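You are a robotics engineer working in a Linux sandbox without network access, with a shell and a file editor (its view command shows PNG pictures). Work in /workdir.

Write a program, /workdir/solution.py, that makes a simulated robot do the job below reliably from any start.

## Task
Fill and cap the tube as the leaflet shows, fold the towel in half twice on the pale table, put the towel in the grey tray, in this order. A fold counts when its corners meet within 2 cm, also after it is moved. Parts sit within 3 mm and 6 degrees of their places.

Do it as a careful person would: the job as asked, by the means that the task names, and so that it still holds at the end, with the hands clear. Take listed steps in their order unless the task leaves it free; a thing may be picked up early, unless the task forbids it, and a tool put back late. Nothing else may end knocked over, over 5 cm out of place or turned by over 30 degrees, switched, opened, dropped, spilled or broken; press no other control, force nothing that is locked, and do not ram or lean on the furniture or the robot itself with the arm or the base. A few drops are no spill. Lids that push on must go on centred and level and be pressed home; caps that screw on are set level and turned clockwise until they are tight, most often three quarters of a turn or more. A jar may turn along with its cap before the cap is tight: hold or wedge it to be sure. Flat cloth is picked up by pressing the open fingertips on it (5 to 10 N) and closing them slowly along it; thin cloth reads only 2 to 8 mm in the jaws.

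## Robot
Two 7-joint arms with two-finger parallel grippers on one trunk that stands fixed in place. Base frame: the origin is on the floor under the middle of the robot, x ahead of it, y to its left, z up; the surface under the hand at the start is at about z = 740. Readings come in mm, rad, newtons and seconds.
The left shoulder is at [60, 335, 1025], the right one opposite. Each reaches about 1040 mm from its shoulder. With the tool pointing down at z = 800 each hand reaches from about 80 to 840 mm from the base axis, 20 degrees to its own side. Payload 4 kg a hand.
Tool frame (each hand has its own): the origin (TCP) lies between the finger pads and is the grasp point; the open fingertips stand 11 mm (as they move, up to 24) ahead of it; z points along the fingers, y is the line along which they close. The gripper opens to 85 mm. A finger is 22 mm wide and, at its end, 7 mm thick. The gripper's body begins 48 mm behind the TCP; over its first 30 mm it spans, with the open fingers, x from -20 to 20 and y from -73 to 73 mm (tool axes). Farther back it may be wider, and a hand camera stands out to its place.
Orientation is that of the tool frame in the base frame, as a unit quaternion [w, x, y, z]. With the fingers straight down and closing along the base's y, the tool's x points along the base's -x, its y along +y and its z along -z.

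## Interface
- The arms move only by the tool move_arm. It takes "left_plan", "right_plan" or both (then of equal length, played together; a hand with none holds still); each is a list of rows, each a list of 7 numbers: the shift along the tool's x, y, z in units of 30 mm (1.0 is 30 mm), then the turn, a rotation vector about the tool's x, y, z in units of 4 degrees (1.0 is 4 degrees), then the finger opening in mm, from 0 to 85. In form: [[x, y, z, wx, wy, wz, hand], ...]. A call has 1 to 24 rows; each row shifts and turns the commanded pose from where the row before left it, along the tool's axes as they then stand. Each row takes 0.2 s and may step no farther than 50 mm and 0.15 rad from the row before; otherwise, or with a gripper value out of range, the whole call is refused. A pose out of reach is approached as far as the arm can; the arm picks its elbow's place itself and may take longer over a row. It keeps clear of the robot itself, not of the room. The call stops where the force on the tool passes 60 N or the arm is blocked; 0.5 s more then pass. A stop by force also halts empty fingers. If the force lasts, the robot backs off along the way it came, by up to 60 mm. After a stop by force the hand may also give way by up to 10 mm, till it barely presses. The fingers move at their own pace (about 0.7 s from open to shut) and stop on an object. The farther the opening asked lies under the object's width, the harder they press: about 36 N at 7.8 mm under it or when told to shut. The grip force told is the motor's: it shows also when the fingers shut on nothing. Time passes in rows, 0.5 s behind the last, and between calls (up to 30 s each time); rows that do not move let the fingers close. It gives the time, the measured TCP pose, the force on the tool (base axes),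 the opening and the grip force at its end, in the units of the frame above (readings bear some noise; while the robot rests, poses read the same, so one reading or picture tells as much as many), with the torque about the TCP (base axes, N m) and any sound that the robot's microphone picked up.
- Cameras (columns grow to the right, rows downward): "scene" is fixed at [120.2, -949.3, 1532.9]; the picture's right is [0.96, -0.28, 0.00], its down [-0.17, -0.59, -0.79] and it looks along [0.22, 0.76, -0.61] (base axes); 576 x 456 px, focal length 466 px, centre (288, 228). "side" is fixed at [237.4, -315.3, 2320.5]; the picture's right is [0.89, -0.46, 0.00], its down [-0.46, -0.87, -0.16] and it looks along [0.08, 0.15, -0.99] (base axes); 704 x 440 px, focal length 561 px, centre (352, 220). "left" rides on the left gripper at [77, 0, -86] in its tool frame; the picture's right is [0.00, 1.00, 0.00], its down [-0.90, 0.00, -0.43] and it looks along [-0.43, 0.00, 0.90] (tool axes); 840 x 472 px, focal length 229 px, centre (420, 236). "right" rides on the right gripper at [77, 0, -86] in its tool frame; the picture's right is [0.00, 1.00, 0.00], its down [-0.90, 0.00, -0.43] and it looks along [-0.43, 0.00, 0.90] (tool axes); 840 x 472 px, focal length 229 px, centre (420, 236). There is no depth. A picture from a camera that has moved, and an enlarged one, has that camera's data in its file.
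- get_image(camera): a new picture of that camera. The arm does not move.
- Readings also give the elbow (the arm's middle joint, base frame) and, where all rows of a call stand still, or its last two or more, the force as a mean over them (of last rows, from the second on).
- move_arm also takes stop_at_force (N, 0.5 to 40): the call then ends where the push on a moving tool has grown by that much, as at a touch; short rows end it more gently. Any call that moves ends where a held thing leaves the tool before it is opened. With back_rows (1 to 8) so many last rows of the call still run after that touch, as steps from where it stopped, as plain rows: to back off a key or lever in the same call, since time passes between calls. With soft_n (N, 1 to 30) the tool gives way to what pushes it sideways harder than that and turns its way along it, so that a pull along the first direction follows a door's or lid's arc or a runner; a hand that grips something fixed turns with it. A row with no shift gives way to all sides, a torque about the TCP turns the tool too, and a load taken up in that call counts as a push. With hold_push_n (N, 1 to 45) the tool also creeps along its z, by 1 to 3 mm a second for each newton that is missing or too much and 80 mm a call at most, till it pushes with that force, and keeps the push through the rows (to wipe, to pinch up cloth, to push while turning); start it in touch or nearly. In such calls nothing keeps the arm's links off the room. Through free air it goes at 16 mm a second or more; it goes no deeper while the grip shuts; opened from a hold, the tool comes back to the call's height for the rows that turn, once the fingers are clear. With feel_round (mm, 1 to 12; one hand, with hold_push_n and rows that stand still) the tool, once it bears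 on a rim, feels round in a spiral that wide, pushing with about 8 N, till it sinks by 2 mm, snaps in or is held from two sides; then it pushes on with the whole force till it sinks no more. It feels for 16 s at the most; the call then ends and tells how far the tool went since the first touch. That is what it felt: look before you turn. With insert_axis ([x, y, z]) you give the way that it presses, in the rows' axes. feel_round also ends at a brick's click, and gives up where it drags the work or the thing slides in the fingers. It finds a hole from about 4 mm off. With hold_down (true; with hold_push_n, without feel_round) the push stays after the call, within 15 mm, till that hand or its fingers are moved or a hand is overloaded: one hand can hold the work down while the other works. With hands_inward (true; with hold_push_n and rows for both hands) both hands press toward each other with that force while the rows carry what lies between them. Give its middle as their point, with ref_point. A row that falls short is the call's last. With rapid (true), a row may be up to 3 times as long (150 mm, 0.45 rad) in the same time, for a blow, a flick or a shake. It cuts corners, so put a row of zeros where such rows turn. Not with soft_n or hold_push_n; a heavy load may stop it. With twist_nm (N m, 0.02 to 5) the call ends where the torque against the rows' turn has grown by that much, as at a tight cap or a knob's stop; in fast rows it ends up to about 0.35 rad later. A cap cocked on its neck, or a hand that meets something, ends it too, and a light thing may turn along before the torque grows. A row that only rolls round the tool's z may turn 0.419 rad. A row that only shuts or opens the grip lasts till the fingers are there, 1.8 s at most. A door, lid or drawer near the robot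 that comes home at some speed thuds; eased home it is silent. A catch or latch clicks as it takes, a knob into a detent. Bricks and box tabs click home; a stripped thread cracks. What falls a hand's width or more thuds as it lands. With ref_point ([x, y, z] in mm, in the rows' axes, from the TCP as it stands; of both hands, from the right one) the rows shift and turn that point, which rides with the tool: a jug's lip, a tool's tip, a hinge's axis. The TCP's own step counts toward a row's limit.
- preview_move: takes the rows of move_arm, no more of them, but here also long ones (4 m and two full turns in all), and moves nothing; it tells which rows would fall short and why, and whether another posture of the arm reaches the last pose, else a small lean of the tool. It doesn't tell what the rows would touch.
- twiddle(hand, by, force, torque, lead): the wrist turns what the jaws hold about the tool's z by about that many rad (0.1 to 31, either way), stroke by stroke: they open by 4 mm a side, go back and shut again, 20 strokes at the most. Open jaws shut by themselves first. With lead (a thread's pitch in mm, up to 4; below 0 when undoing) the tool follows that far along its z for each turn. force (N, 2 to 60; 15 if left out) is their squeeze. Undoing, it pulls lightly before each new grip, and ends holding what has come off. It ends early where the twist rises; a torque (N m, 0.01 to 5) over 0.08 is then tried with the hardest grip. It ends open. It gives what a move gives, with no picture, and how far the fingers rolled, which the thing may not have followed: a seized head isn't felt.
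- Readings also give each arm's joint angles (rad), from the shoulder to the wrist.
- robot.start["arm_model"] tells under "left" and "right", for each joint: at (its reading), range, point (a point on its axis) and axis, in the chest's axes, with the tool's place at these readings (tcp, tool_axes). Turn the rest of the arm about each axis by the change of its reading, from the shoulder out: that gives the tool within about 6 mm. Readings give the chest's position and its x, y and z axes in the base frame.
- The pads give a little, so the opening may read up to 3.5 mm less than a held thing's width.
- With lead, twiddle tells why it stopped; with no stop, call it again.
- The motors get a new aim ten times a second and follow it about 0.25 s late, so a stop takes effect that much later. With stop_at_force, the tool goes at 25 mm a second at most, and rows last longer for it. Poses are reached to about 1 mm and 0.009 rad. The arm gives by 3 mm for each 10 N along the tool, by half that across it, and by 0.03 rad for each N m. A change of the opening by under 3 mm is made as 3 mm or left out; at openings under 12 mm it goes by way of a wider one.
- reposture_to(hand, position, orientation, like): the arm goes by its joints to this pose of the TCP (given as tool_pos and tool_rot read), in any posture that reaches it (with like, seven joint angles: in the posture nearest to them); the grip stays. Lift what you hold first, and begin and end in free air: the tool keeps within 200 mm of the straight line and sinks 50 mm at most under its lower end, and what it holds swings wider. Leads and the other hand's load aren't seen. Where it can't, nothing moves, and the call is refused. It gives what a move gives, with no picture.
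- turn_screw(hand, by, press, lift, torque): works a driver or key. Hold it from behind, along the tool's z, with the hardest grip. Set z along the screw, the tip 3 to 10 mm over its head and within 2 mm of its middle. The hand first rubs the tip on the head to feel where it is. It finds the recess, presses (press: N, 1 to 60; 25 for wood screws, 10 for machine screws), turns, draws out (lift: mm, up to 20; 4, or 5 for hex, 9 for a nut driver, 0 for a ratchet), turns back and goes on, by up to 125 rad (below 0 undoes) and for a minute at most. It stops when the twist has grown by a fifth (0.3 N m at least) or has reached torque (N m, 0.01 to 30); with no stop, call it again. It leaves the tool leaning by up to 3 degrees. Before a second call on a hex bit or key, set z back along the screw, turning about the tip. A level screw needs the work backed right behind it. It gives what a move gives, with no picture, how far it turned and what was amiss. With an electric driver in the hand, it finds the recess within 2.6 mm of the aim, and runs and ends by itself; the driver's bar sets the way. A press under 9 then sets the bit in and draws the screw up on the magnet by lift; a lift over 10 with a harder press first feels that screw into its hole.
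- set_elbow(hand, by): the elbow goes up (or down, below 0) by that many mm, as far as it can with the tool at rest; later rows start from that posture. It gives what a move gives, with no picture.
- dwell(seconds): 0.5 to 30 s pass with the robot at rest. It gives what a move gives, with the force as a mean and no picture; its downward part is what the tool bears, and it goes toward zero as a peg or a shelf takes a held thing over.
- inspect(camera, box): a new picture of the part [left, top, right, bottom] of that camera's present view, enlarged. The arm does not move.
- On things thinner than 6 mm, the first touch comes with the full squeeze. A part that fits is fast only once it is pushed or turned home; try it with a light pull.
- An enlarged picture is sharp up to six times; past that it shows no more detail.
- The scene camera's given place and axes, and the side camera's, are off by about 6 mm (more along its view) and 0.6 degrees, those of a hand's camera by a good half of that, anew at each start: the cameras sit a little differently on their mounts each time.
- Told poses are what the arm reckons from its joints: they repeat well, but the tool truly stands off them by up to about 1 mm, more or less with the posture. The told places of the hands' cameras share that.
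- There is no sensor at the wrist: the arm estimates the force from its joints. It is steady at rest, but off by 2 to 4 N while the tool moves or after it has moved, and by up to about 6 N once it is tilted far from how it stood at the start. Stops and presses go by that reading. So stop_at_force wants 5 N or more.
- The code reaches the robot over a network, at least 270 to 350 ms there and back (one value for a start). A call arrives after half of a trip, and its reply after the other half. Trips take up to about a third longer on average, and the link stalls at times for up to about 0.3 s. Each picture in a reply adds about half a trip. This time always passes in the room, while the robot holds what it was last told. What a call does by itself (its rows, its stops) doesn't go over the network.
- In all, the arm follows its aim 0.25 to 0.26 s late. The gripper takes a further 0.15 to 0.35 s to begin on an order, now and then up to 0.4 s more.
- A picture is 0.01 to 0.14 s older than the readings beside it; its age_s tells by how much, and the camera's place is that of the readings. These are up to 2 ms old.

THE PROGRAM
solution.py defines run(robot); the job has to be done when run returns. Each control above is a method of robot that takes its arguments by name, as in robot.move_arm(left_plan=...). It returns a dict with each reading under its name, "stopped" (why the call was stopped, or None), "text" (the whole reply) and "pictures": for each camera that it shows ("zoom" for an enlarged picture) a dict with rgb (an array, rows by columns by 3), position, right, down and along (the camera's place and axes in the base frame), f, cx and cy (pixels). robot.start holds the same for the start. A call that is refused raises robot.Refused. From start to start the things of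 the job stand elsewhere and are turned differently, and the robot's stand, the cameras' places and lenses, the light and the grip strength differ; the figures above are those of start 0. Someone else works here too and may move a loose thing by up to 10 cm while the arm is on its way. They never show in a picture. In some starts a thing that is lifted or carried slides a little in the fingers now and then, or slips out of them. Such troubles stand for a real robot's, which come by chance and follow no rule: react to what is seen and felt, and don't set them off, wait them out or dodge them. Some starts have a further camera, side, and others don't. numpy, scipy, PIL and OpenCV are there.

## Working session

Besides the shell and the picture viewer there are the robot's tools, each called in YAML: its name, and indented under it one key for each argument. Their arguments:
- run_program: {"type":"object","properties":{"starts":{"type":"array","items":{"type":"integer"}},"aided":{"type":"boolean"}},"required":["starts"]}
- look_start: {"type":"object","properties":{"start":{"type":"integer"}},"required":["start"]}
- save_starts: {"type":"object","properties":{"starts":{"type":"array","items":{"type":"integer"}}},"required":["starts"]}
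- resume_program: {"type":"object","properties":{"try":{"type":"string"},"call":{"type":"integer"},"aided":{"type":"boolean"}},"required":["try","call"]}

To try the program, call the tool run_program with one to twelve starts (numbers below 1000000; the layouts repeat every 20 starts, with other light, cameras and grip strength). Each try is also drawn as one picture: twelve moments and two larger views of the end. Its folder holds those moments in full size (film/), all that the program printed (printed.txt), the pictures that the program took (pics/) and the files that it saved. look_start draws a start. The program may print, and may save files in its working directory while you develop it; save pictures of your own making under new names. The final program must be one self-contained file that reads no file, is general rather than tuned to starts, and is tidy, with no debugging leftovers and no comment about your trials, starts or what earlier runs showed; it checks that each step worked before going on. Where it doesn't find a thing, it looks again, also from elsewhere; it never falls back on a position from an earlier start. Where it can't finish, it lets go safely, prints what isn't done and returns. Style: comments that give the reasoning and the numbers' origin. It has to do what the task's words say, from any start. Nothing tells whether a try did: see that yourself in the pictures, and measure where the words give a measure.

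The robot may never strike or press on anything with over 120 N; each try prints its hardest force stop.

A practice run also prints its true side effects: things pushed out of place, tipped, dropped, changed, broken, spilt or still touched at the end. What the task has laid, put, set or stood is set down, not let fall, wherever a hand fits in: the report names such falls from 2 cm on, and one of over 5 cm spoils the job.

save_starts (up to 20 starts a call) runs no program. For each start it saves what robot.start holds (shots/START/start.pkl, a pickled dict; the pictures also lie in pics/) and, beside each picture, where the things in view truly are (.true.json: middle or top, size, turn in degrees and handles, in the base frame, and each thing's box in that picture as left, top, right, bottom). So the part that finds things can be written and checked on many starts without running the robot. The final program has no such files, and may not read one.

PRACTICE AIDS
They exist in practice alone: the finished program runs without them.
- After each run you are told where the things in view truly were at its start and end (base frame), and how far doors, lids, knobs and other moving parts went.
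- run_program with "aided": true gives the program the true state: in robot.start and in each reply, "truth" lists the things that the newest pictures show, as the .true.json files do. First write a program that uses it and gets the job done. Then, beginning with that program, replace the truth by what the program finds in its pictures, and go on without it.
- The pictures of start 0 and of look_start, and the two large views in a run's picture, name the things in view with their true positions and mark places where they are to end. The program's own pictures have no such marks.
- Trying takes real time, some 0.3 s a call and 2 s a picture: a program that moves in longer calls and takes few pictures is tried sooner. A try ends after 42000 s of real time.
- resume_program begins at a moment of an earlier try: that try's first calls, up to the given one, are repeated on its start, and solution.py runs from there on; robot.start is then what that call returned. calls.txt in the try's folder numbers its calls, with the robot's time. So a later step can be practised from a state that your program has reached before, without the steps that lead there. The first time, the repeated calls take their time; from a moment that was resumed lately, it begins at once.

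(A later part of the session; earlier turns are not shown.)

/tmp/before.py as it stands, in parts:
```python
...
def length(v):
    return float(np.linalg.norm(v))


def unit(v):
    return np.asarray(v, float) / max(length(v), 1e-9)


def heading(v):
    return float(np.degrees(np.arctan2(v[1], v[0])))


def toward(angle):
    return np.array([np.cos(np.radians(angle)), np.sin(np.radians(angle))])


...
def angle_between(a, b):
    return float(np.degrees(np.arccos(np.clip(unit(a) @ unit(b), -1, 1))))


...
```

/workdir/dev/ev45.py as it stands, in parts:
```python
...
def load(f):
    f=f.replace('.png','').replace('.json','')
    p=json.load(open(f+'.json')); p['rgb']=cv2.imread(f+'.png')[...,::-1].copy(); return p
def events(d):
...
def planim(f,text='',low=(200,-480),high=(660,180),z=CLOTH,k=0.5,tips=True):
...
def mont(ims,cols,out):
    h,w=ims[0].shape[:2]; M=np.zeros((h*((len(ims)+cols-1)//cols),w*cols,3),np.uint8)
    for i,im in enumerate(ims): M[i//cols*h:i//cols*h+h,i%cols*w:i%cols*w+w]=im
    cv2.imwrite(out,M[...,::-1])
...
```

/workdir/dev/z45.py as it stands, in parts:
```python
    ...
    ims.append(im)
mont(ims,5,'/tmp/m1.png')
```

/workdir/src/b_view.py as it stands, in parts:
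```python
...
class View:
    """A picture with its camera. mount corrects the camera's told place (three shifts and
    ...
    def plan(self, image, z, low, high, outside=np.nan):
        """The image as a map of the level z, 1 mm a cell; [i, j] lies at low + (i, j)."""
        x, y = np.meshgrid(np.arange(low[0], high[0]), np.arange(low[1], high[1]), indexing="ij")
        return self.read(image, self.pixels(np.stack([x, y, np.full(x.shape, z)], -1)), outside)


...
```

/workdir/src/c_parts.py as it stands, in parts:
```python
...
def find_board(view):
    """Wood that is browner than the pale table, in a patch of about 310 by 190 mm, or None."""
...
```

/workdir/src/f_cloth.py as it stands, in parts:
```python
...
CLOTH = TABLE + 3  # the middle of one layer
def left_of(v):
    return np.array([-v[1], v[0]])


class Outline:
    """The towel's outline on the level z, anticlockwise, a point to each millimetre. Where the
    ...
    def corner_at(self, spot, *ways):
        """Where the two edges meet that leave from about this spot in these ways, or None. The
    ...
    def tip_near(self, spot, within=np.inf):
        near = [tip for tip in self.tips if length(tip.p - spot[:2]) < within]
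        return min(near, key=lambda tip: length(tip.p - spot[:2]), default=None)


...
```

```bash
cd /workdir && cat > /tmp/bd.py <<'E'
import sys; sys.path.insert(0,'/workdir/dev')
from ev45 import *
for d in sorted(glob.glob('shots/*'),key=lambda d:int(d[6:])):
    p=pickle.load(open(d+'/start.pkl','rb'))['pictures']['left']; rgb=p['rgb']; out=[]
    top=np.nanpercentile(View(p).plan(np.float32(rgb[...,1]),740,(300,-200),(560,400)),80)
    for g in (0.6,1,255/top,280/top,310/top):
        p['rgb']=np.clip(rgb*g,0,255).astype(np.uint8); v=View(p)
        b=find_board(v); out.append('--' if b is None else '%.0fx%.0f'%tuple(b.half))
    print(d[6:],int(top),out)
E
python /tmp/bd.py
```

```text
0 174 ['156x95', '156x96', '157x96', '--', '--']
1 200 ['155x95', '155x95', '156x96', '157x97', '--']
2 200 ['157x96', '157x96', '157x96', '163x98', '--']
3 186 ['157x95', '157x95', '158x96', '159x97', '164x103']
4 163 ['158x95', '158x95', '159x96', '162x98', '--']
5 213 ['156x95', '156x95', '156x95', '156x95', '157x96']
6 217 ['157x95', '157x95', '157x95', '159x96', '161x97']
7 241 ['157x95', '157x96', '158x96', '162x97', '--']
8 185 ['156x95', '156x95', '163x95', '--', '--']
9 177 ['156x95', '156x95', '159x98', '--', '--']
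10 189 ['156x95', '156x95', '158x98', '--', '--']
11 167 ['157x95', '157x95', '157x96', '157x96', '160x97']
12 159 ['155x94', '155x94', '158x95', '--', '--']
13 215 ['156x95', '156x95', '161x97', '--', '--']
14 199 ['157x95', '157x95', '157x96', '157x96', '158x102']
15 154 ['156x94', '156x94', '158x96', '160x96', '--']
16 150 ['160x96', '160x96', '161x97', '--', '--']
17 204 ['156x95', '157x95', '157x95', '157x95', '158x95']
18 147 ['157x95', '158x95', '160x96', '166x101', '--']
19 184 ['157x95', '157x95', '165x97', '--', '--']
88 166 ['156x94', '156x94', '157x95', '166x96', '--']
301 211 ['158x97', '158x97', '158x97', '159x98', '--']
304 200 ['154x93', '154x93', '161x95', '--', '--']
308 197 ['161x98', '161x98', '161x98', '162x98', '--']
315 231 ['156x95', '156x95', '158x96', '167x98', '--']
500 167 ['156x95', '156x95', '157x95', '164x97', '--']
501 178 ['160x97', '160x97', '161x97', '161x98', '162x99']
502 170 ['156x95', '156x95', '157x95', '158x96', '--']
503 202 ['158x96', '158x96', '159x96', '161x98', '--']
504 222 ['156x95', '156x95', '156x95', '164x101', '--']
505 165 ['156x95', '156x95', '158x96', '--', '--']
506 172 ['154x94', '154x94', '155x94', '156x95', '--']
507 182 ['157x95', '158x95', '158x96', '160x96', '170x102']
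508 196 ['154x94', '154x94', '155x94', '158x95', '--']
509 182 ['156x95', '156x95', '157x95', '167x97', '--']
510 171 ['157x95', '157x95', '158x97', '--', '--']
511 179 ['158x96', '158x96', '158x96', '158x96', '158x96']
512 173 ['155x94', '155x94', '155x95', '156x97', '161x106']
513 186 ['156x95', '156x95', '156x95', '157x96', '164x99']
```

```bash
cd /workdir && cat > /tmp/f2.py <<'E'
import sys; sys.path.insert(0,'/workdir/dev')
from ev45 import *
# fold 2: where the near-left corner and the held edge were seen at each look
for d in sorted(glob.glob('runs/045_start*')):
    ev=[e for e in events(d) if e['kind'] in 'OLRZT']
    s=''.join(e['kind'] for e in ev)
    import re
    for m in re.finditer('ZO((?:LR)+)LRLROR?Z',s):
        i=m.start(); O=ev[i+1]; k=i+2+len(m.group(1))
        o=Outline(View(load(O['f'])),CLOTH+2); r=o.corners
        c=np.array([o.corner_at(r[j],unit(r[j-1]-r[j]),unit(r[j-3]-r[j])) for j in range(4)])
        def seen(e,spot,edge,side,inw):
            a=unit(edge[1]-edge[0]); q=Outline(View(load(e['f'])),CLOTH+3,spot).corner_at(spot,side*a,inw*left_of(a)); return np.full(2,np.nan) if q is None else q
        held,ly=c[[2,3]],c[[1,0]]
        h=[seen(ev[k-2],held[0],held,1,1),seen(ev[k-1],held[1],held,-1,1)]
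        l1=[seen(ev[k],ly[0],ly,1,-1),seen(ev[k+1],ly[1],ly,-1,-1)]
        l2=[seen(ev[k+2],ly[0],ly,1,-1),seen(ev[k+3],ly[1],ly,-1,-1)]
        o2=Outline(View(load(ev[k+4]['f'])),CLOTH+8); r=o2.corners
        c2=np.array([o2.corner_at(r[j],unit(r[j-1]-r[j]),unit(r[j-3]-r[j])) for j in range(4)])
        print(d[-3:],int(O['t']),len(m.group(1))//2,'W near/far %.0f %.0f'%(c[1,1]-c[2,1],c[0,1]-c[3,1]),'held dy %.0f %.0f'%(h[0][1]-held[0][1],h[1][1]-held[1][1]),
          'lying1 %.0f %.0f'%(l1[0][1]-ly[0][1],l1[1][1]-ly[1][1]),'lying2 %.0f %.0f'%(l2[0][1]-ly[0][1],l2[1][1]-ly[1][1]),'end %.0f %.0f'%(c2[1,1]-ly[0][1],c2[0,1]-ly[1][1]),'packet %.0f %.0f'%(c2[1,1]-c2[2,1],c2[0,1]-c2[3,1]),'cam',np.round(np.array(ev[k+2]['j']['position'])-[*ly[0],740]))
E
python /tmp/f2.py
```

```text
300 564 1 W near/far 278 278 held dy -3 -0 lying1 -16 -19 lying2 -17 -19 end -14 -19 packet 148 135 cam [ -52. -131.  181.]
303 441 1 W near/far 294 281 held dy -3 -1 lying1 -30 -24 lying2 -30 -26 end -31 -15 packet 144 143 cam [ -53. -144.  181.]
304 427 1 W near/far 284 274 held dy -8 -2 lying1 -33 -21 lying2 -32 -21 end -33 -19 packet 143 134 cam [ -63. -136.  181.]
306 430 1 W near/far 284 282 held dy -4 -1 lying1 -25 -19 lying2 -25 -20 end -14 -19 packet 150 136 cam [ -53. -136.  181.]
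306 682 1 W near/far 293 279 held dy -4 -1 lying1 -24 -19 lying2 -25 -20 end -21 -14 packet 148 137 cam [ -51. -134.  181.]
306 927 1 W near/far 287 281 held dy -4 0 lying1 -25 -19 lying2 -26 -20 end -12 -17 packet 147 135 cam [ -49. -136.  181.]
306 1204 1 W near/far 284 281 held dy -5 0 lying1 -23 -20 lying2 -24 -21 end -14 -20 packet 146 136 cam [ -48. -134.  182.]
309 594 1 W near/far 278 273 held dy 0 -3 lying1 -9 -24 lying2 -11 -22 end -24 -19 packet 143 130 cam [ -65. -127.  181.]
312 510 1 W near/far 286 282 held dy -4 7 lying1 -25 -14 lying2 -25 -14 end -23 -9 packet 145 137 cam [ -46. -133.  182.]
312 1769 1 W near/far 293 281 held dy -4 6 lying1 -32 -13 lying2 -33 -14 end -26 -6 packet 149 135 cam [ -47. -140.  182.]
313 644 1 W near/far 276 285 held dy -6 -5 lying1 -23 -25 lying2 -24 -27 end -14 -15 packet 150 140 cam [ -51. -140.  180.]
313 1471 1 W near/far 278 288 held dy -6 -6 lying1 -26 -25 lying2 -28 -24 end -18 -6 packet 148 143 cam [ -46. -149.  181.]
316 1464 1 W near/far 279 283 held dy -3 7 lying1 -16 -13 lying2 -18 -11 end -24 -12 packet 143 134 cam [ -56. -131.  181.]
318 1272 1 W near/far 281 274 held dy 2 1 lying1 -13 -18 lying2 -15 -19 end -25 -18 packet 143 136 cam [ -60. -127.  181.]
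```

```bash
cd /workdir && cat > /tmp/h.py <<'E'
import sys; sys.path.insert(0,'/workdir/dev')
from ev45 import *
import re
for d in sorted(glob.glob('runs/045_start*')):
    ev=events(d); main=[i for i,e in enumerate(ev) if e['kind'] in 'TO']; out=''
    for a,b in zip(main,main[1:]+[len(ev)]):
        e=ev[a]; s=''.join(x['kind'] for x in ev[a+1:b]).replace('s','')
        s=re.sub('m+',lambda m:str(len(m.group())),s)
        if e['kind']=='O': out+='\n   O%.0f%s '%(e['t'],' FOLD' if 'Z' in s else '')
        else:
            o=Outline(View(load(e['f']))); y=o.points[:,1].max()-e['j']['position'][1]
            out+='%s(%.0f) '%(s,y+310-38)
    print(d[-3:],out)
E
python /tmp/h.py
```

```text
300 
   O246 2L8d1L7d2(223) 2L11d2(233) 2L7d1L9(215) 
   O461 FOLD 
   O564 
   O618 FOLD 
301 
303 
   O253 2L8d1L9(260) 
   O352 FOLD 
   O441 
   O496 FOLD 
304 
   O250 2L7d1L9(269) 
   O343 FOLD 
   O428 
   O479 FOLD 
306 
   O257 3d2(287) 2L7d1L8(260) 
   O359 FOLD 
   O431 
   O496 FOLD 
   O508 2L7d1L8(249) 
   O589 FOLD 
   O682 
   O746 FOLD 
   O757 2L7d1L8(185) 
   O851 FOLD 
   O928 
   O983 FOLD 
   O996 2L7d1L8(214) 
   O1086 FOLD 
   O1204 
   O1264 FOLD 
308 
309 
   O232 2L10d2(242) 3d2(252) 8(272) 
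   O341 2L13d2(237) 3d2(244) 2L7d1L8(251) 
   O503 FOLD 
   O595 
   O649 FOLD 
312 
   O230 3d2(243) 2L15d2(247) 2L9d1L8(233) 
   O417 FOLD 
   O510 
   O573 FOLD 
   O636 
   O640 3d2(252) 2L14d2(241) 7(286) 
   O760 
   O763 2L10d2(208) 2L7d1L7d2(217) 2L7d1L7d2(250) 2L13d2(265) 4d2(299) 2L9d1L11(248) 
   O1106 2L13d2(254) 2L10d2(283) 2L15d2(242) 7(242) 
   O1305 
   O1308 8(137) 
   O1355 2L14d2(257) 3d2(246) 2L12d2(252) 7(332) 
   O1545 3d2(245) 3d2(286) 3d2(222) 2L7d1L8(237) 
   O1678 FOLD 
   O1769 
   O1828 FOLD 
313 
   O224 3d2(242) 2L15d2(229) 2L7d1L7d2(236) 2L13d2(219) 2L14d2(255) 2L7d1L9(251) 
   O574 FOLD 
   O645 
   O698 FOLD 
   O763 
   O767 8(-27) 
   O859 2L13d2(227) 2L13d2(233) 7(325) 
   O1036 2L7d1L7d2(208) 3d2(196) 2L7d1L7d2(212) 2L8d1L8d2(237) 4d2(242) 2L7d1L8(240) 
   O1383 FOLD 
   O1471 
   O1524 FOLD 
315 
   O231 3d2(276) 3d2(252) 8(286) 
   O330 2L13d2(245) 2L13d2(270) 7(266) 
   O481 
   O484 2L7d1L7d2(214) 2L7d1L7d2(242) 2L5d2(260) 2L7d1L8d2(253) 2L7d1L7d2(259) 2L11r(269) 
   O837 3d2(181) 2L8d1L8(173) 
   O940 FOLD 
   O1011 2L10d2(188) 2L8d1L8(246) 
   O1152 FOLD 
   O1225 2L7d1L7d2(192) 2L14d2(225) 2L10d2(226) 4d2(283) 2L11d2(232) 4d2(247) 7(230) 
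   O1530 
   O1533 3d2(168) 3d2(192) 8(105) 
   O1625 3d2(278) 3d2(270) 3d2(280) 7(290) 
   O1760 8(130) 
   O1811 2L13d2(171) 2L11d2(211) 7(272) 
   O1972 
   O1974 3d2(186) 2L7d1L7d2(195) 2L7d1L7d2(218) 2L7d1L8d2(248) 2L11d2(280) 2L7d1L11(229) 
   O2319 3d2(189) 3d2(210) 2L7d1L7d2(188) 2L13d2(230) 2L14d2(239) 2L7d1L12(192) 
316 
   O232 2L15d2(247) 2L12d2(265) 3d2(310) 7(296) 
   O421 2L13d2(238) 3d2(223) 3d2(249) 3d2(283) 7(347) 
   O591 2L14d2(250) 3d2(246) 7(309) 
   O726 2L10d2(209) 2L10d2(219) 2L8d1L7d2(257) 2L13d2(264) 2L7d1L9(279) 
   O1014 
   O1119 8(22) 
   O1166 2L7d1L7d2(248) 3d2(249) 2L7d1L9(221) 
   O1336 FOLD 
   O1464 
   O1516 FOLD 
318 
   O232 2L13d2(284) 3d2(266) 3d2(282) 7(257) 
   O384 2L11d2(208) 2L13d2(248) 3d2(267) 2L13d2(265) 2L14d2(228) 2L17(232) 
   O724 2L8d1L7d2(195) 2L9d1L7d2(224) 2L8d1L7d2(205) 2L7d1L8d2(213) 4d2(254) 2L7d1L11(208) 
   O1116 2L7d1L8(208) 
   O1202 FOLD 
   O1272 
   O1337 FOLD 
```

```bash
cd /workdir && cat > /tmp/h2.py <<'E'
import sys; sys.path.insert(0,'/workdir/dev')
from ev45 import *
import re
rows=[];ims={}
for d in sorted(glob.glob('runs/045_start*')):
    ev=events(d); main=[i for i,e in enumerate(ev) if e['kind'] in 'TO']; k=0
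    for a,b in zip(main,main[1:]+[len(ev)]):
        e=ev[a]; s=''.join(x['kind'] for x in ev[a+1:b]).replace('s','')
        s=re.sub('m+',lambda m:str(len(m.group())),s)
        if e['kind']=='O': k=0; continue
        k+=1
        if not s.startswith('2L'): continue
        n=int(re.match(r'2L(\d+)',s).group(1))
        res='S' if re.search('d1L[89]$',s) else 'X' if 'd1L' in s else 'D' if n>=13 else 'F' if n>=10 else '?'
        o=Outline(View(load(e['f']))); cam=np.array(e['j']['position'][:2]); tcp=cam+77*toward(150); hand=tcp+[0,-310]
        L=ev[[i for i in range(a,b) if ev[i]['kind']=='L'][0]]['j']; v=np.array(L['down'][:2]); ltcp=np.array(L['position'][:2])+77*unit(v)
        tip=o.tip_near(ltcp)
        sk=[angle_between(tip.edges[i],hand-tip.p) for i in (0,1)]; i=int(np.argmin(sk))
        far=np.linalg.norm(o.points[o.points[:,1]>hand[1]+70]-hand,axis=1).max()
        rows.append((res,d[-3:],int(e['t']),k,int(length(tip.p-hand)),int(far),int(sk[i]),int(tip.angle),tip.runs[i],tip.runs[1-i],i,int(heading(tip.p-hand))))
        im=planim(e['f'],f"{res} {d[-3:]} {e['t']:.0f} k{k}",low=(hand[0].round()-200,hand[1].round()),high=(hand[0].round()+200,hand[1].round()+360),k=0.6,tips=False)
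        p=(np.array([hand[1].round()+360-tip.p[1],hand[0].round()+200-tip.p[0]])*0.6).astype(int); cv2.circle(im,tuple(map(int,p)),5,(255,0,0),1)
        ims.setdefault(res,[]).append(im)
for r in sorted(rows): print(*r)
mont(ims['S']+ims['F'],8,'/tmp/m1.png'); mont(ims['D'],8,'/tmp/m2.png')
E
python /tmp/h2.py | column -c 200
```

```text
bash: column: command not found
Exception ignored on flushing sys.stdout:
BrokenPipeError: [Errno 32] Broken pipe
```

View /tmp/m1.png

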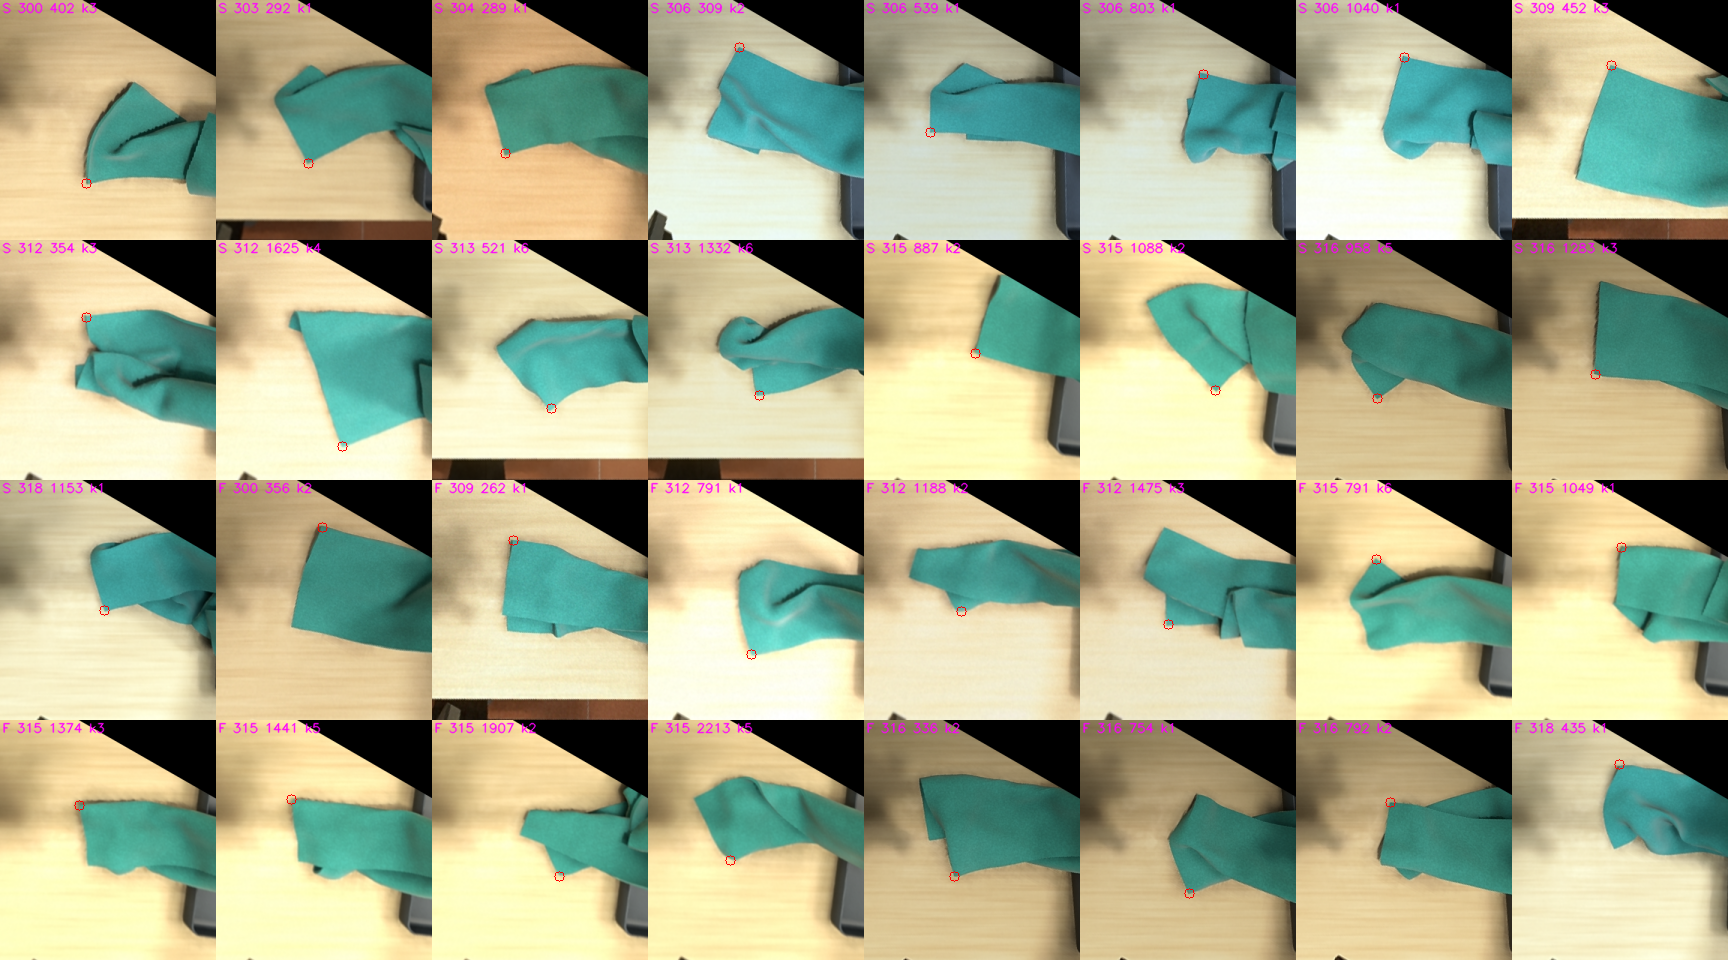

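View /tmp/m2.png

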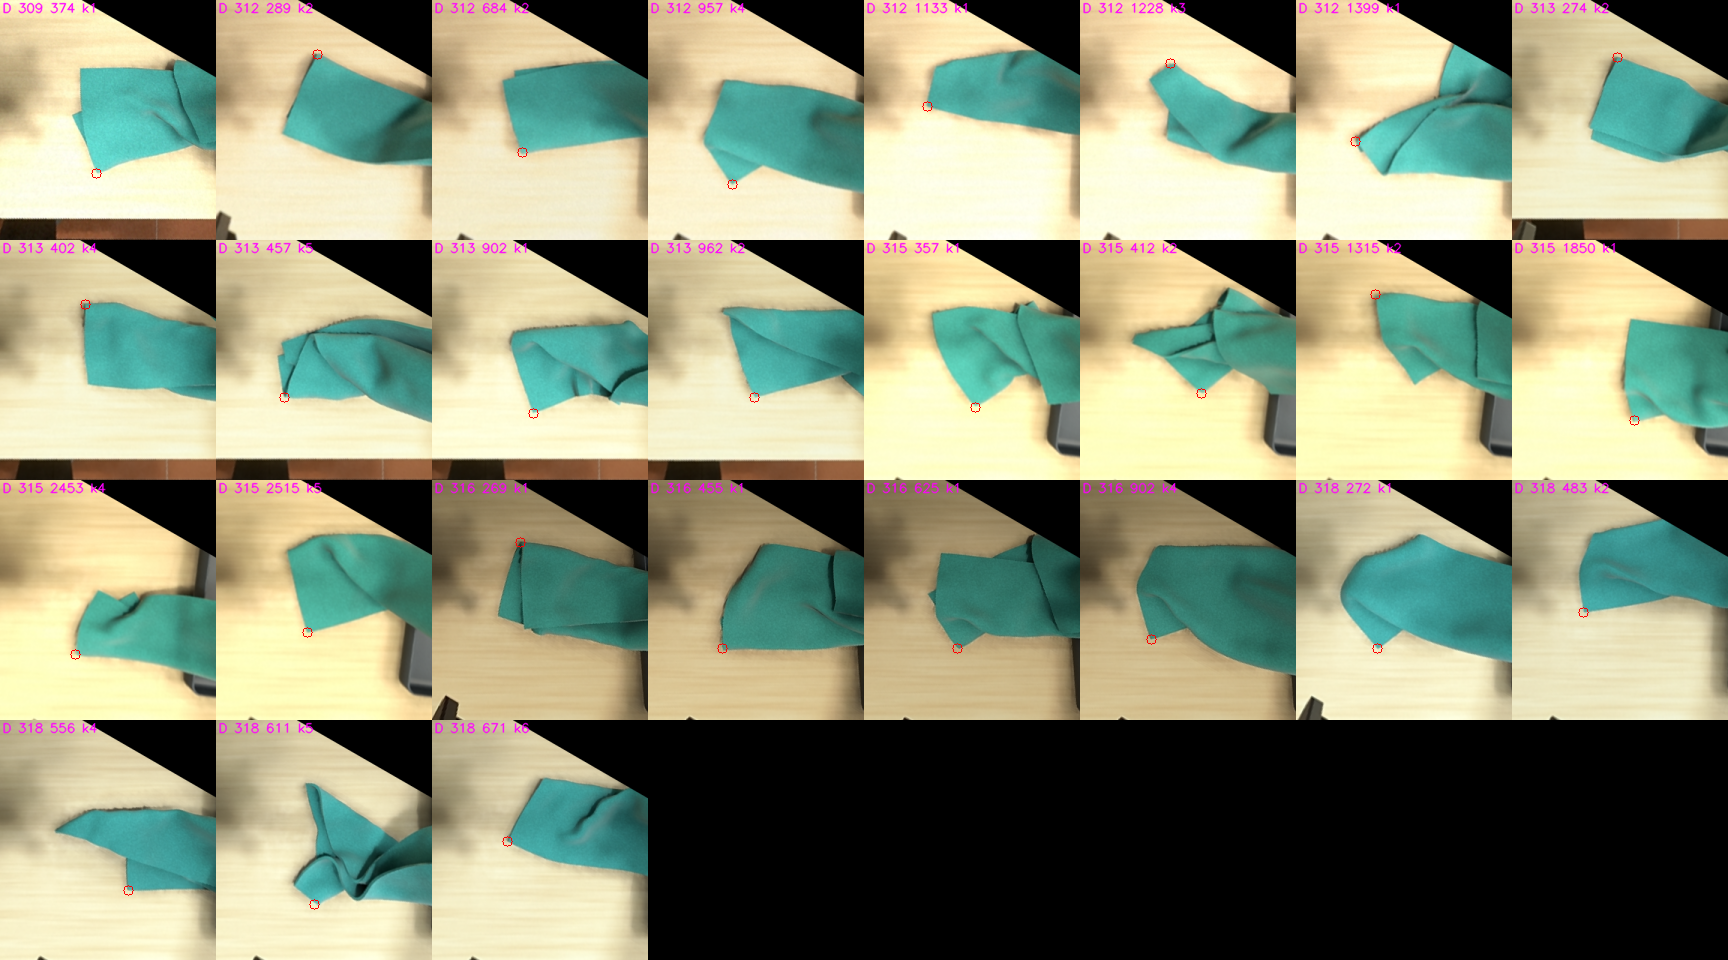

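```bash
cd /workdir && cat > /tmp/h3.py <<'E'
import sys,pickle,glob,numpy as np
from scipy.spatial.transform import Rotation
def yawof(q):
    w,x,y,z=q; R=Rotation.from_quat([x,y,z,w]).as_matrix(); return np.degrees(np.arctan2(-R[1,0],-R[0,0]))
def corners(r):
    for t in r.get('truth') or []:
        if t['name']=='towel':
            for k in t:
                if 'corner' in k: return np.array(t[k],float)
for d in sorted(glob.glob('runs/04[234]_start*')+glob.glob('runs/03[678]_start*')):
    try: L=pickle.load(open(d+'/log.pkl','rb'))
    except Exception: continue
    now=None; ev=[]
    for n,kw,r in L:
        if not isinstance(r,dict): continue
        if 'left_tool_pos' in r: now=r
        if n=='get_image' and now is not None:
            c=corners(r); lp,rp=np.array(now['left_tool_pos']),np.array(now['right_tool_pos'])
            if c is None: continue
            if kw['camera']=='left' and abs(lp[2]-1030)<4 and abs(rp[2]-1020)<4:
                a=int(np.linalg.norm(c-rp,axis=1).argmin()); ev.append(dict(k='T',t=now['time_s'],a=a,c=c,rp=rp,w=now['right_grip_width'],yaw=yawof(now['right_tool_rot']),res='N'))
            elif kw['camera']=='left' and ev and ev[-1]['k']=='T' and abs(lp[2]-860)<4 and 'b' not in ev[-1] and now['right_grip_width']<12:
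                dd=np.linalg.norm((c-lp)[:,:2],axis=1); ev[-1].update(b=int(dd.argmin()),bd=dd.min(),res='F')
            elif kw['camera']=='left' and ev and 'b' in ev[-1] and now['left_grip_width']<12 and now['right_grip_width']<12 and lp[2]<900: ev[-1]['res']='X'
            elif kw['camera']=='right' and abs(rp[2]-1060)<4: ev.append(dict(k='O',t=now['time_s']))
        if n=='move_arm' and ev and 'b' in ev[-1]:
            if kw.get('stop_at_force')==6:
                ev[-1]['res']='D'; ev[-1]['span']=np.linalg.norm(np.subtract(r['left_tool_pos'],r['right_tool_pos']))
            if ev[-1]['res']=='X' and 'left_plan' in kw and 'right_plan' in kw and kw['left_plan'][0][6]==50: ev[-1]['res']='S'
    out=d[5:]
    for e in ev:
        if e['k']=='O': out+='\n  O%.0f'%e['t'] if not out.split('\n')[-1].strip().startswith('O') or ' h' in out.split('\n')[-1] else ''; first=True; continue
        c,a,rp=e['c'],e['a'],e['rp']
        if first: out+=' h%.0f w%.1f:'%(np.linalg.norm(c[a]-rp),e['w']); first=False
        r=lambda i: np.linalg.norm((c[i]-rp)[:2])
        out+=' | %s y%.0f L%.0f/z%.0f Dg%.0f/z%.0f'%(e['res'],e['yaw'],r(a^3 if False else {0:3,1:2,2:1,3:0}[a]),c[{0:3,1:2,2:1,3:0}[a]][2]-740,r((a+2)%4),c[(a+2)%4][2]-740)
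        if 'b' in e: out+=' b%d@%.0f'%((e['b']-a)%4 if a%2==0 else (a-e['b'])%4,e['bd'])+(' s%.0f'%e['span'] if 'span' in e else '')
    if ' h' in out: print(out)
E
python /tmp/h3.py > /tmp/h3.txt; grep -c . /tmp/h3.txt; grep -v "^  O[0-9]*$" /tmp/h3.txt | cut -c1-330 | head -150
```

```text
303
036_start60
  O265 h207 w2.4: | X y110 L234/z3 Dg206/z12 b3@122 s401 | S y155 L215/z4 Dg246/z7 b3@21 s371
036_start61
  O289 h144 w3.5: | S y110 L69/z25 Dg234/z10 b2@89 s383
036_start62
  O265 h114 w2.9: | S y110 L241/z8 Dg206/z3 b2@22 s376
036_start64
  O238 h252 w2.9: | N y110 L284/z5 Dg295/z12 | S y155 L88/z3 Dg265/z3 b2@19 s412
036_start65
  O226 h148 w2.9: | F y110 L218/z3 Dg196/z3 b2@15 | S y155 L98/z66 Dg242/z6 b1@23 s378
036_start66
  O236 h214 w3.2: | F y110 L290/z6 Dg206/z6 b2@13
  O327 h27 w3.8: | N y110 L306/z3 Dg294/z22 | N y155 L298/z3 Dg339/z3 | X y-70 L281/z17 Dg213/z7 b2@13 s356 | N y-160 L45/z18 Dg332/z6 | N y70 L292/z3 Dg264/z14 | F y-115 L76/z25 Dg311/z8 b1@36
036_start67
  O232 h155 w3.6: | N y110 L231/z5 Dg271/z7 | F y155 L252/z3 Dg272/z18 b2@13 | S y-70 L160/z35 Dg288/z19 b1@19 s421
036_start68
  O240 h183 w2.9: | S y110 L77/z60 Dg236/z10 b2@22 s379
036_start69
  O248 h48 w4.4: | S y110 L111/z76 Dg275/z20 b2@67 s413
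036_start70
  O254 h241 w2.9: | S y110 L254/z8 Dg227/z8 b2@17 s404
036_start72
  O235 h101 w2.7: | X y110 L85/z59 Dg237/z10 b2@103 s336 | F y155 L266/z3 Dg199/z17 b3@82 | N y-70 L296/z26 Dg268/z9 | S y-160 L231/z3 Dg258/z17 b0@17 s375
036_start73
  O232 h247 w2.9: | D y110 L245/z8 Dg249/z8 b2@17 s452 | X y155 L75/z27 Dg268/z3 b2@11 s427 | N y-70 L249/z21 Dg242/z23 | N y-160 L97/z45 Dg231/z6 | N y70 L52/z27 Dg257/z11 | N y-115 L18/z47 Dg266/z21
  O491 h179 w6.1: | X y110 L105/z38 Dg192/z3 b1@17 s391 | N y155 L256/z24 Dg178/z5 | D y-70 L246/z11 Dg268/z5 b2@15 s449 | X y-160 L242/z3 Dg215/z17 b3@131 s387
037_start63
  O43 h149 w2.4: | N y110 L115/z61 Dg274/z3 | N y155 L84/z34 Dg266/z18 | N y-70 L261/z3 Dg266/z13 | N y-160 L85/z78 Dg252/z6 | N y70 L89/z50 Dg266/z3 | N y-115 L100/z8 Dg236/z3
  O189 h36 w7.6: | N y110 L138/z23 Dg222/z3 | N y155 L283/z12 Dg269/z12 | N y-70 L230/z3 Dg199/z4 | N y-160 L201/z9 Dg265/z4 | N y70 L164/z18 Dg256/z19 | N y-115 L91/z142 Dg218/z3
037_start71
  O51 h236 w2.7: | S y110 L79/z30 Dg279/z3 b2@20 s423
037_start74
  O72 h203 w6.0: | S y110 L210/z3 Dg227/z13 b0@20 s373
  O153 h375 w0.3: | N y110 L385/z32 Dg428/z8
037_start75
  O48 h226 w4.0: | S y110 L222/z3 Dg237/z14 b3@17 s396
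  O132 h381 w0.0: | N y110 L275/z13 Dg416/z11
037_start76
  O50 h213 w4.0: | N y109 L244/z3 Dg239/z22 | N y155 L240/z7 Dg232/z5 | N y-70 L235/z5 Dg266/z5 | X y-160 L99/z45 Dg272/z12 b1@24 s396 | N y70 L261/z10 Dg264/z12 | N y-115 L290/z12 Dg272/z12
  O242 h30 w7.6: | N y110 L66/z213 Dg171/z3 | N y155 L103/z5 Dg185/z26 | N y-70 L172/z7 Dg172/z3 | N y-160 L150/z8 Dg143/z9 | N y70 L79/z209 Dg199/z8 | N y-115 L156/z7 Dg153/z3
037_start77
  O64 h210 w4.1: | S y110 L78/z54 Dg253/z14 b2@23 s363
  O145 h65 w3.3: | N y110 L139/z15 Dg258/z23
037_start78
  O46 h168 w4.0: | N y110 L204/z18 Dg197/z13 | F y155 L237/z3 Dg262/z8 b3@17 | N y-70 L17/z280 Dg297/z3 | F y-160 L223/z3 Dg277/z35 b0@12 | N y70 L277/z3 Dg193/z3 | S y-115 L42/z167 Dg279/z22 b1@15 s387
  O242 h372 w0.0: | N y110 L428/z14 Dg397/z8
037_start79
  O48 h98 w4.8: | N y110 L88/z73 Dg262/z8 | N y155 L81/z49 Dg256/z3 | N y-70 L273/z12 Dg281/z21 | N y-160 L138/z15 Dg249/z3 | N y70 L63/z48 Dg238/z10 | N y-115 L167/z8 Dg253/z3
  O188 h129 w7.1: | N y110 L116/z147 Dg103/z138 | N y155 L53/z85 Dg89/z134 | N y-70 L108/z112 Dg74/z117 | N y-160 L97/z98 Dg93/z46 | N y70 L53/z69 Dg80/z71 | N y-115 L75/z126 Dg100/z59
037_start80
  O44 h163 w2.8: | S y110 L229/z3 Dg204/z5 b3@23 s374
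  O129 h75 w3.6: | N y110 L67/z73 Dg195/z3
037_start81
  O74 h148 w4.0: | F y110 L92/z76 Dg246/z7 b2@28 | S y155 L101/z76 Dg258/z26 b2@24 s363
  O181 h111 w3.6: | N y110 L176/z3 Dg226/z3
037_start82
  O51 h196 w2.3: | S y110 L74/z39 Dg247/z6 b1@22 s378
  O150 h134 w4.1: | N y110 L68/z92 Dg88/z55
037_start88
  O50 h128 w2.5: | S y110 L52/z43 Dg212/z3 b2@24 s376
038_start63
  O44 h157 w2.8: | N y110 L112/z57 Dg260/z3 | D y152 L123/z56 Dg262/z15 b1@20 s449 | N y70 L309/z7 Dg268/z10
  O173 h78 w3.6: | F y-70 L137/z9 Dg216/z3 b1@19 | X y-28 L210/z15 Dg206/z3 b2@18 s419 | S y-110 L61/z16 Dg221/z3 b2@21 s386
038_start64
  O48 h237 w3.2: | S y95 L203/z3 Dg280/z14 b3@17 s414
  O135 h192 w11.2: | N y-117 L115/z57 Dg121/z51
  O384 h87 w4.3: | X y158 L70/z169 Dg199/z3 b2@19 s390 | D y-160 L42/z50 Dg118/z7 b1@20 s448 | D y118 L258/z3 Dg267/z8 b2@13 s448 | N y-112 L60/z111 Dg224/z3 | N y76 L254/z4 Dg272/z11 | F y-22 L136/z5 Dg173/z3 b2@24 | N y158 L70/z56 Dg243/z3
038_start66
  O48 h150 w3.2: | N y110 L73/z112 Dg240/z14 | S y152 L259/z15 Dg239/z8 b2@18 s412
  O158 h180 w7.0: | N y-114 L70/z43 Dg94/z28
  O407 h206 w9.3: | N y166 L77/z58 Dg87/z21
  O462 h227 w3.8: | N y155 L28/z14 Dg245/z3 | N y-163 L98/z54 Dg274/z3 | D y114 L221/z10 Dg256/z6 b2@20 s451 | S y-116 L80/z71 Dg254/z14 b2@25 s413
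  O636 h172 w4.8: | N y110 L66/z40 Dg266/z3 | N y152 L249/z9 Dg201/z23
038_start69
  O49 h92 w4.4: | S y110 L96/z69 Dg280/z14 b3@139 s414
  O143 h171 w11.3: | N y-115 L102/z79 Dg116/z56
  O365 h242 w3.9: | N y152 L147/z3 Dg205/z16
  O429 h37 w3.9: | X y156 L155/z8 Dg208/z3 b1@17 s383 | N y-162 L188/z14 Dg230/z7 | X y115 L64/z27 Dg217/z18 b1@20 s396 | S y-114 L190/z11 Dg299/z3 b1@21 s368
038_start71
  O52 h161 w2.7: | D y110 L268/z7 Dg198/z16 b3@21 s450 | N y152 L56/z33 Dg252/z3 | N y70 L291/z3 Dg194/z3 | D y-160 L69/z3 Dg242/z3 b2@16 s447 | N y-70 L268/z11 Dg253/z3 | D y110 L51/z50 Dg208/z18 b2@109 s448
  O311 h162 w6.2: | N y-70 L74/z121 Dg152/z4
  O357 h225 w3.9: | D y-26 L215/z4 Dg195/z6 b0@19 s448 | D y-66 L256/z7 Dg182/z22 b0@20 s451 | D y-108 L226/z4 Dg274/z5 b2@20 s449 | D y154 L254/z13 Dg239/z8 b2@13 s447 | X y-26 L42/z32 Dg221/z36 b1@23 s405
  O694 h99 w6.2: | X y-70 L82/z159 Dg211/z7 b2@24 s406
038_start73
  O50 h177 w2.9: | D y110 L247/z8 Dg261/z7 b2@19 s450 | N y152 L62/z32 Dg236/z9 | N y70 L88/z72 Dg261/z3
  O180 h54 w4.0: | D y-70 L221/z10 Dg276/z6 b2@12 s449 | X y-28 L144/z24 Dg236/z6 b2@17 s426 | S y-110 L62/z3 Dg249/z3 b2@23 s393
  O398 h78 w4.3: | X y-113 L59/z12 Dg250/z10 b1@14 s404 | N y-70 L56/z34 Dg261/z15 | X y-153 L297/z10 Dg188/z3 b2@18 s335 | S y-23 L99/z37 Dg192/z4 b2@18 s383
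038_start74
  O69 h233 w6.3: | S y140 L42/z50 Dg201/z3 b1@21 s375
  O154 h169 w8.1: | N y-117 L94/z61 Dg96/z52
  O381 h203 w4.8: | N y70 L96/z31 Dg168/z8
  O440 h91 w7.2: | N y159 L59/z49 Dg82/z27
  O495 h120 w6.0: | N y-36 L76/z36 Dg95/z33
  O543 h169 w2.4: | N y147 L100/z12 Dg115/z111
  O602 h239 w7.5: | N y150 L58/z34 Dg86/z7
  O659 h230 w3.9: | S y106 L76/z48 Dg260/z11 b1@18 s384
038_start76
  O47 h202 w4.0: | D y110 L262/z5 Dg226/z20 b2@19 s449 | F y152 L116/z75 Dg277/z17 b1@89 | S y70 L69/z62 Dg244/z9 b2@21 s416
  O214 h187 w7.6: | N y-117 L73/z37 Dg99/z22
  O428 h182 w6.8: | N y157 L99/z49 Dg72/z24
  O483 h168 w4.8: | N y152 L47/z50 Dg152/z12 | S y-165 L198/z19 Dg239/z3 b2@20 s359
  O580 h174 w12.4: | N y-70 L68/z58 Dg108/z126
  O692 h161 w6.4: | N y166 L100/z93 Dg84/z22
038_start79
  O46 h142 w4.4: | N y110 L234/z12 Dg238/z8 | D y152 L251/z7 Dg198/z16 b0@17 s449 | F y70 L106/z78 Dg271/z14 b2@20 | F y-160 L227/z13 Dg253/z3 b3@20 | S y-70 L118/z48 Dg242/z11 b1@20 s415
  O265 h107 w11.6: | N y-115 L45/z105 Dg101/z84
  O481 h123 w7.1: | N y70 L86/z144 Dg89/z104
  O539 h151 w7.7: | N y151 L77/z84 Dg64/z78
  O593 h137 w7.7: | N y152 L63/z148 Dg108/z30
  O646 h142 w8.0: | N y156 L106/z54 Dg77/z95
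  O698 h87 w8.0: | N y154 L74/z122 Dg89/z79
038_start80
  O45 h223 w2.8: | X y110 L193/z21 Dg229/z3 b2@22 s373 | D y152 L92/z37 Dg253/z3 b2@15 s450 | S y70 L229/z3 Dg215/z14 b1@14 s364
  O262 h118 w4.4: | F y-113 L223/z3 Dg219/z18 b3@17 | S y-70 L60/z18 Dg242/z5 b2@21 s395
038_start82
  O52 h169 w2.3: | F y110 L223/z5 Dg235/z17 b2@17 | D y152 L203/z18 Dg248/z3 b2@17 s448 | N y70 L50/z42 Dg242/z9 | S y-160 L83/z25 Dg280/z21 b1@22 s377
  O261 h63 w8.4: | N y-115 L90/z238 Dg103/z85
  O486 h111 w8.4: | N y149 L89/z192 Dg69/z167
  O542 h43 w8.7: | N y-118 L91/z53 Dg105/z109
  O590 h147 w6.4: | N y138 L87/z133 Dg63/z45
  O648 h195 w3.2: | N y67 L111/z33 Dg162/z4
  O712 h144 w6.7: | N y102 L86/z47 Dg273/z4 | N y150 L102/z49 Dg200/z6
038_start88
  O51 h168 w2.5: | S y110 L64/z32 Dg199/z3 b2@22 s374
  O145 h181 w8.7: | N y-116 L109/z54 Dg110/z38
  O370 h148 w5.3: | F y87 L100/z161 Dg206/z5 b1@24 | X y135 L204/z7 Dg141/z4 b3@15 s384 | N y-37 L191/z6 Dg189/z4 | N y-135 L89/z34 Dg163/z7
  O538 h153 w4.0: | N y66 L104/z9 Dg174/z15 | F y108 L178/z17 Dg214/z19 b3@45 | X y156 L248/z8 Dg253/z21 b2@19 s399 | F y-16 L69/z60 Dg242/z7 b1@19
042_start61
  O82 h213 w3.5: | S y110 L75/z33 Dg273/z13 b1@23 s383
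  O168 h203 w2.7: | D y-113 L64/z28 Dg185/z21 b2@17 s450 | D y-71 L71/z30 Dg217/z10 b2@17 s449 | N y-153 L262/z3 Dg293/z13
  O516 h162 w5.1: | N y-70 L155/z3 Dg157/z29
042_start63
  O45 h92 w2.8: | N y110 L82/z44 Dg247/z7 | N y152 L87/z37 Dg266/z3 | N y70 L89/z58 Dg252/z3
  O140 h42 w4.0: | F y-70 L224/z3 Dg262/z6 b2@12 | S y-28 L137/z7 Dg236/z3 b2@20 s390
  O261 h136 w4.4: | S y-118 L248/z3 Dg260/z5 b3@15 s389
  O426 h170 w6.4: | N y-112 L128/z74 Dg124/z65
042_start65
  O46 h97 w2.9: | D y110 L68/z31 Dg240/z5 b1@22 s450 | S y152 L231/z12 Dg219/z7 b2@21 s415
  O186 h226 w4.5: | N y-108 L78/z23 Dg231/z12 | N y-66 L89/z7 Dg227/z6 | N y-148 L63/z20 Dg279/z3
  O464 h115 w6.4: | X y-70 L89/z88 Dg226/z8 b2@29 s406 | D y-28 L109/z64 Dg266/z32 b1@71 s349
042_start67
  O49 h91 w4.0: | N y110 L280/z23 Dg244/z14 | N y152 L295/z8 Dg298/z3 | S y70 L250/z4 Dg225/z3 b2@20 s384
  O169 h77 w4.8: | N y-114 L84/z60 Dg186/z24
  O332 h137 w4.4: | N y73 L198/z21 Dg192/z15 | F y114 L215/z7 Dg180/z34 b3@15 | N y163 L229/z8 Dg229/z24 | N y-108 L160/z5 Dg285/z11
  O465 h113 w4.8: | S y-69 L202/z3 Dg220/z18 b3@17 s396
042_start70
  O54 h151 w2.9: | N y110 L100/z70 Dg232/z17 | N y152 L268/z10 Dg232/z7 | N y70 L81/z67 Dg288/z9
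  O140 h138 w6.7: | X y-70 L100/z116 Dg198/z4 b2@22 s368 | N y-28 L134/z91 Dg196/z3 | N y-110 L81/z109 Dg219/z9
  O267 h230 w4.8: | D y110 L222/z21 Dg223/z9 b2@11 s449 | N y152 L274/z3 Dg233/z18 | X y70 L222/z3 Dg148/z20 b2@19 s360 | N y-160 L80/z55 Dg234/z11
  O556 h164 w4.5: | F y-70 L87/z18 Dg209/z3 b2@22
```

```bash
cd /workdir && python - <<'E'
import pickle,numpy as np
L=pickle.load(open('runs/044_start122/log.pkl','rb'))
for n,kw,r in L:
    if not isinstance(r,dict): continue
    if 'left_tool_pos' in r: now=r
    if n=='get_image' and kw['camera']=='left' and abs(now['left_tool_pos'][2]-1030)<4:
        print(now['right_tool_pos'],[t for t in r['truth'] if t['name']=='towel']); break
E
grep -n "def note" -A25 src/zdev.py | head -60; sed -n 1,40p runs/044_start122/printed.txt | cut -c1-250
```

```text
[400.0, -394.8, 1018.8] [{'name': 'towel', 'centre': [414.0, -345.0, 812.0], 'corners': [[324.0, -207.0, 743.0], [338.0, -439.0, 757.0], [460.0, -406.0, 869.0], [434.0, -163.0, 747.0]], 'top_z': 1028.0, 'own_corners': [[324.0, -207.0, 743.0], [424.0, -229.0, 743.0], [398.0, -337.0, 801.0], [396.0, -383.0, 1024.0]], 'lies_open': 0.28}]
32:def note(*a):
33-    try: _note(*a)
34-    except Exception as e: print('noteerr',repr(e),a,file=REC.f,flush=True)
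35-def _note(*a):
36-    L=REC.last; o='#%d t%.0f '%(REC.n,L['time_s'])+' '.join(map(fmt,a))
37-    if a[0] in('inserted','end','touch','felt','hooked','drawn','levelled','push','eased','open','LOST','tube down','tube gripped'):
38-        T=[t for t in REC.truth if t['name']=='clear tube']
39-        o+=' tcp%s F%s w%s'%(L['left_tool_pos'],L['left_force'],L['left_grip_width'])
40-        if T:
41-            c=np.array(T[0]['centre']); o+=' tube%s t%d'%(c.astype(int),T[0]['tilt'])
42-            o+=''.join(' %s%s t%d'%(t['name'][:2],(np.array(t['centre'])-[c[0],c[1],0]).astype(int),t['tilt']) for t in REC.truth if t['name'] in(('practice shuttle','pull cap') if a[0] in('inserted','end','LOST') else ('pull cap',)) and (a[0]=='LOST' or length((t['centre']-c)[:2])<30))
43-    if str(a[0])[0]=='@':
44-        T=[t for t in REC.truth if t['name']=='towel']
45-        if T: o+=' | '+' '.join('%d,%d,%d'%(c[0],c[1],c[2]-743) for c in T[0]['own_corners'])
46-        if T and a[0] in('@FOLD2','@TRAY','@MOVED'):
47-            c=np.array(T[0]['own_corners']); o+=' MAX %.0f'%max(length((p-q)[:2]) for p in c for q in c)
48-        if a[0] in('@pinched','@lifted','@down','@opened','@hanging','@SHORT'):
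49-            o+=' | '+' '.join('%s %d,%d,%d w%.1f/%d'%(h[0],*(np.round(L[h+'_tool_pos'])-[0,0,767]),L[h+'_grip_width'],L[h+'_gripper_force']) for h in HANDS if h in [x for x in a if isinstance(x,str)] or a[0] in('@down','@hanging','@SHORT'))
50-    print(o,file=REC.f,flush=True)
51-def GATE(tip): return True
52-DEV=True; LIMIT=[420]
53-def run(robot):
54-    global REC
55-    REC=Rec(robot)
56-    try: job(REC)
57-    except Exception as e:
```

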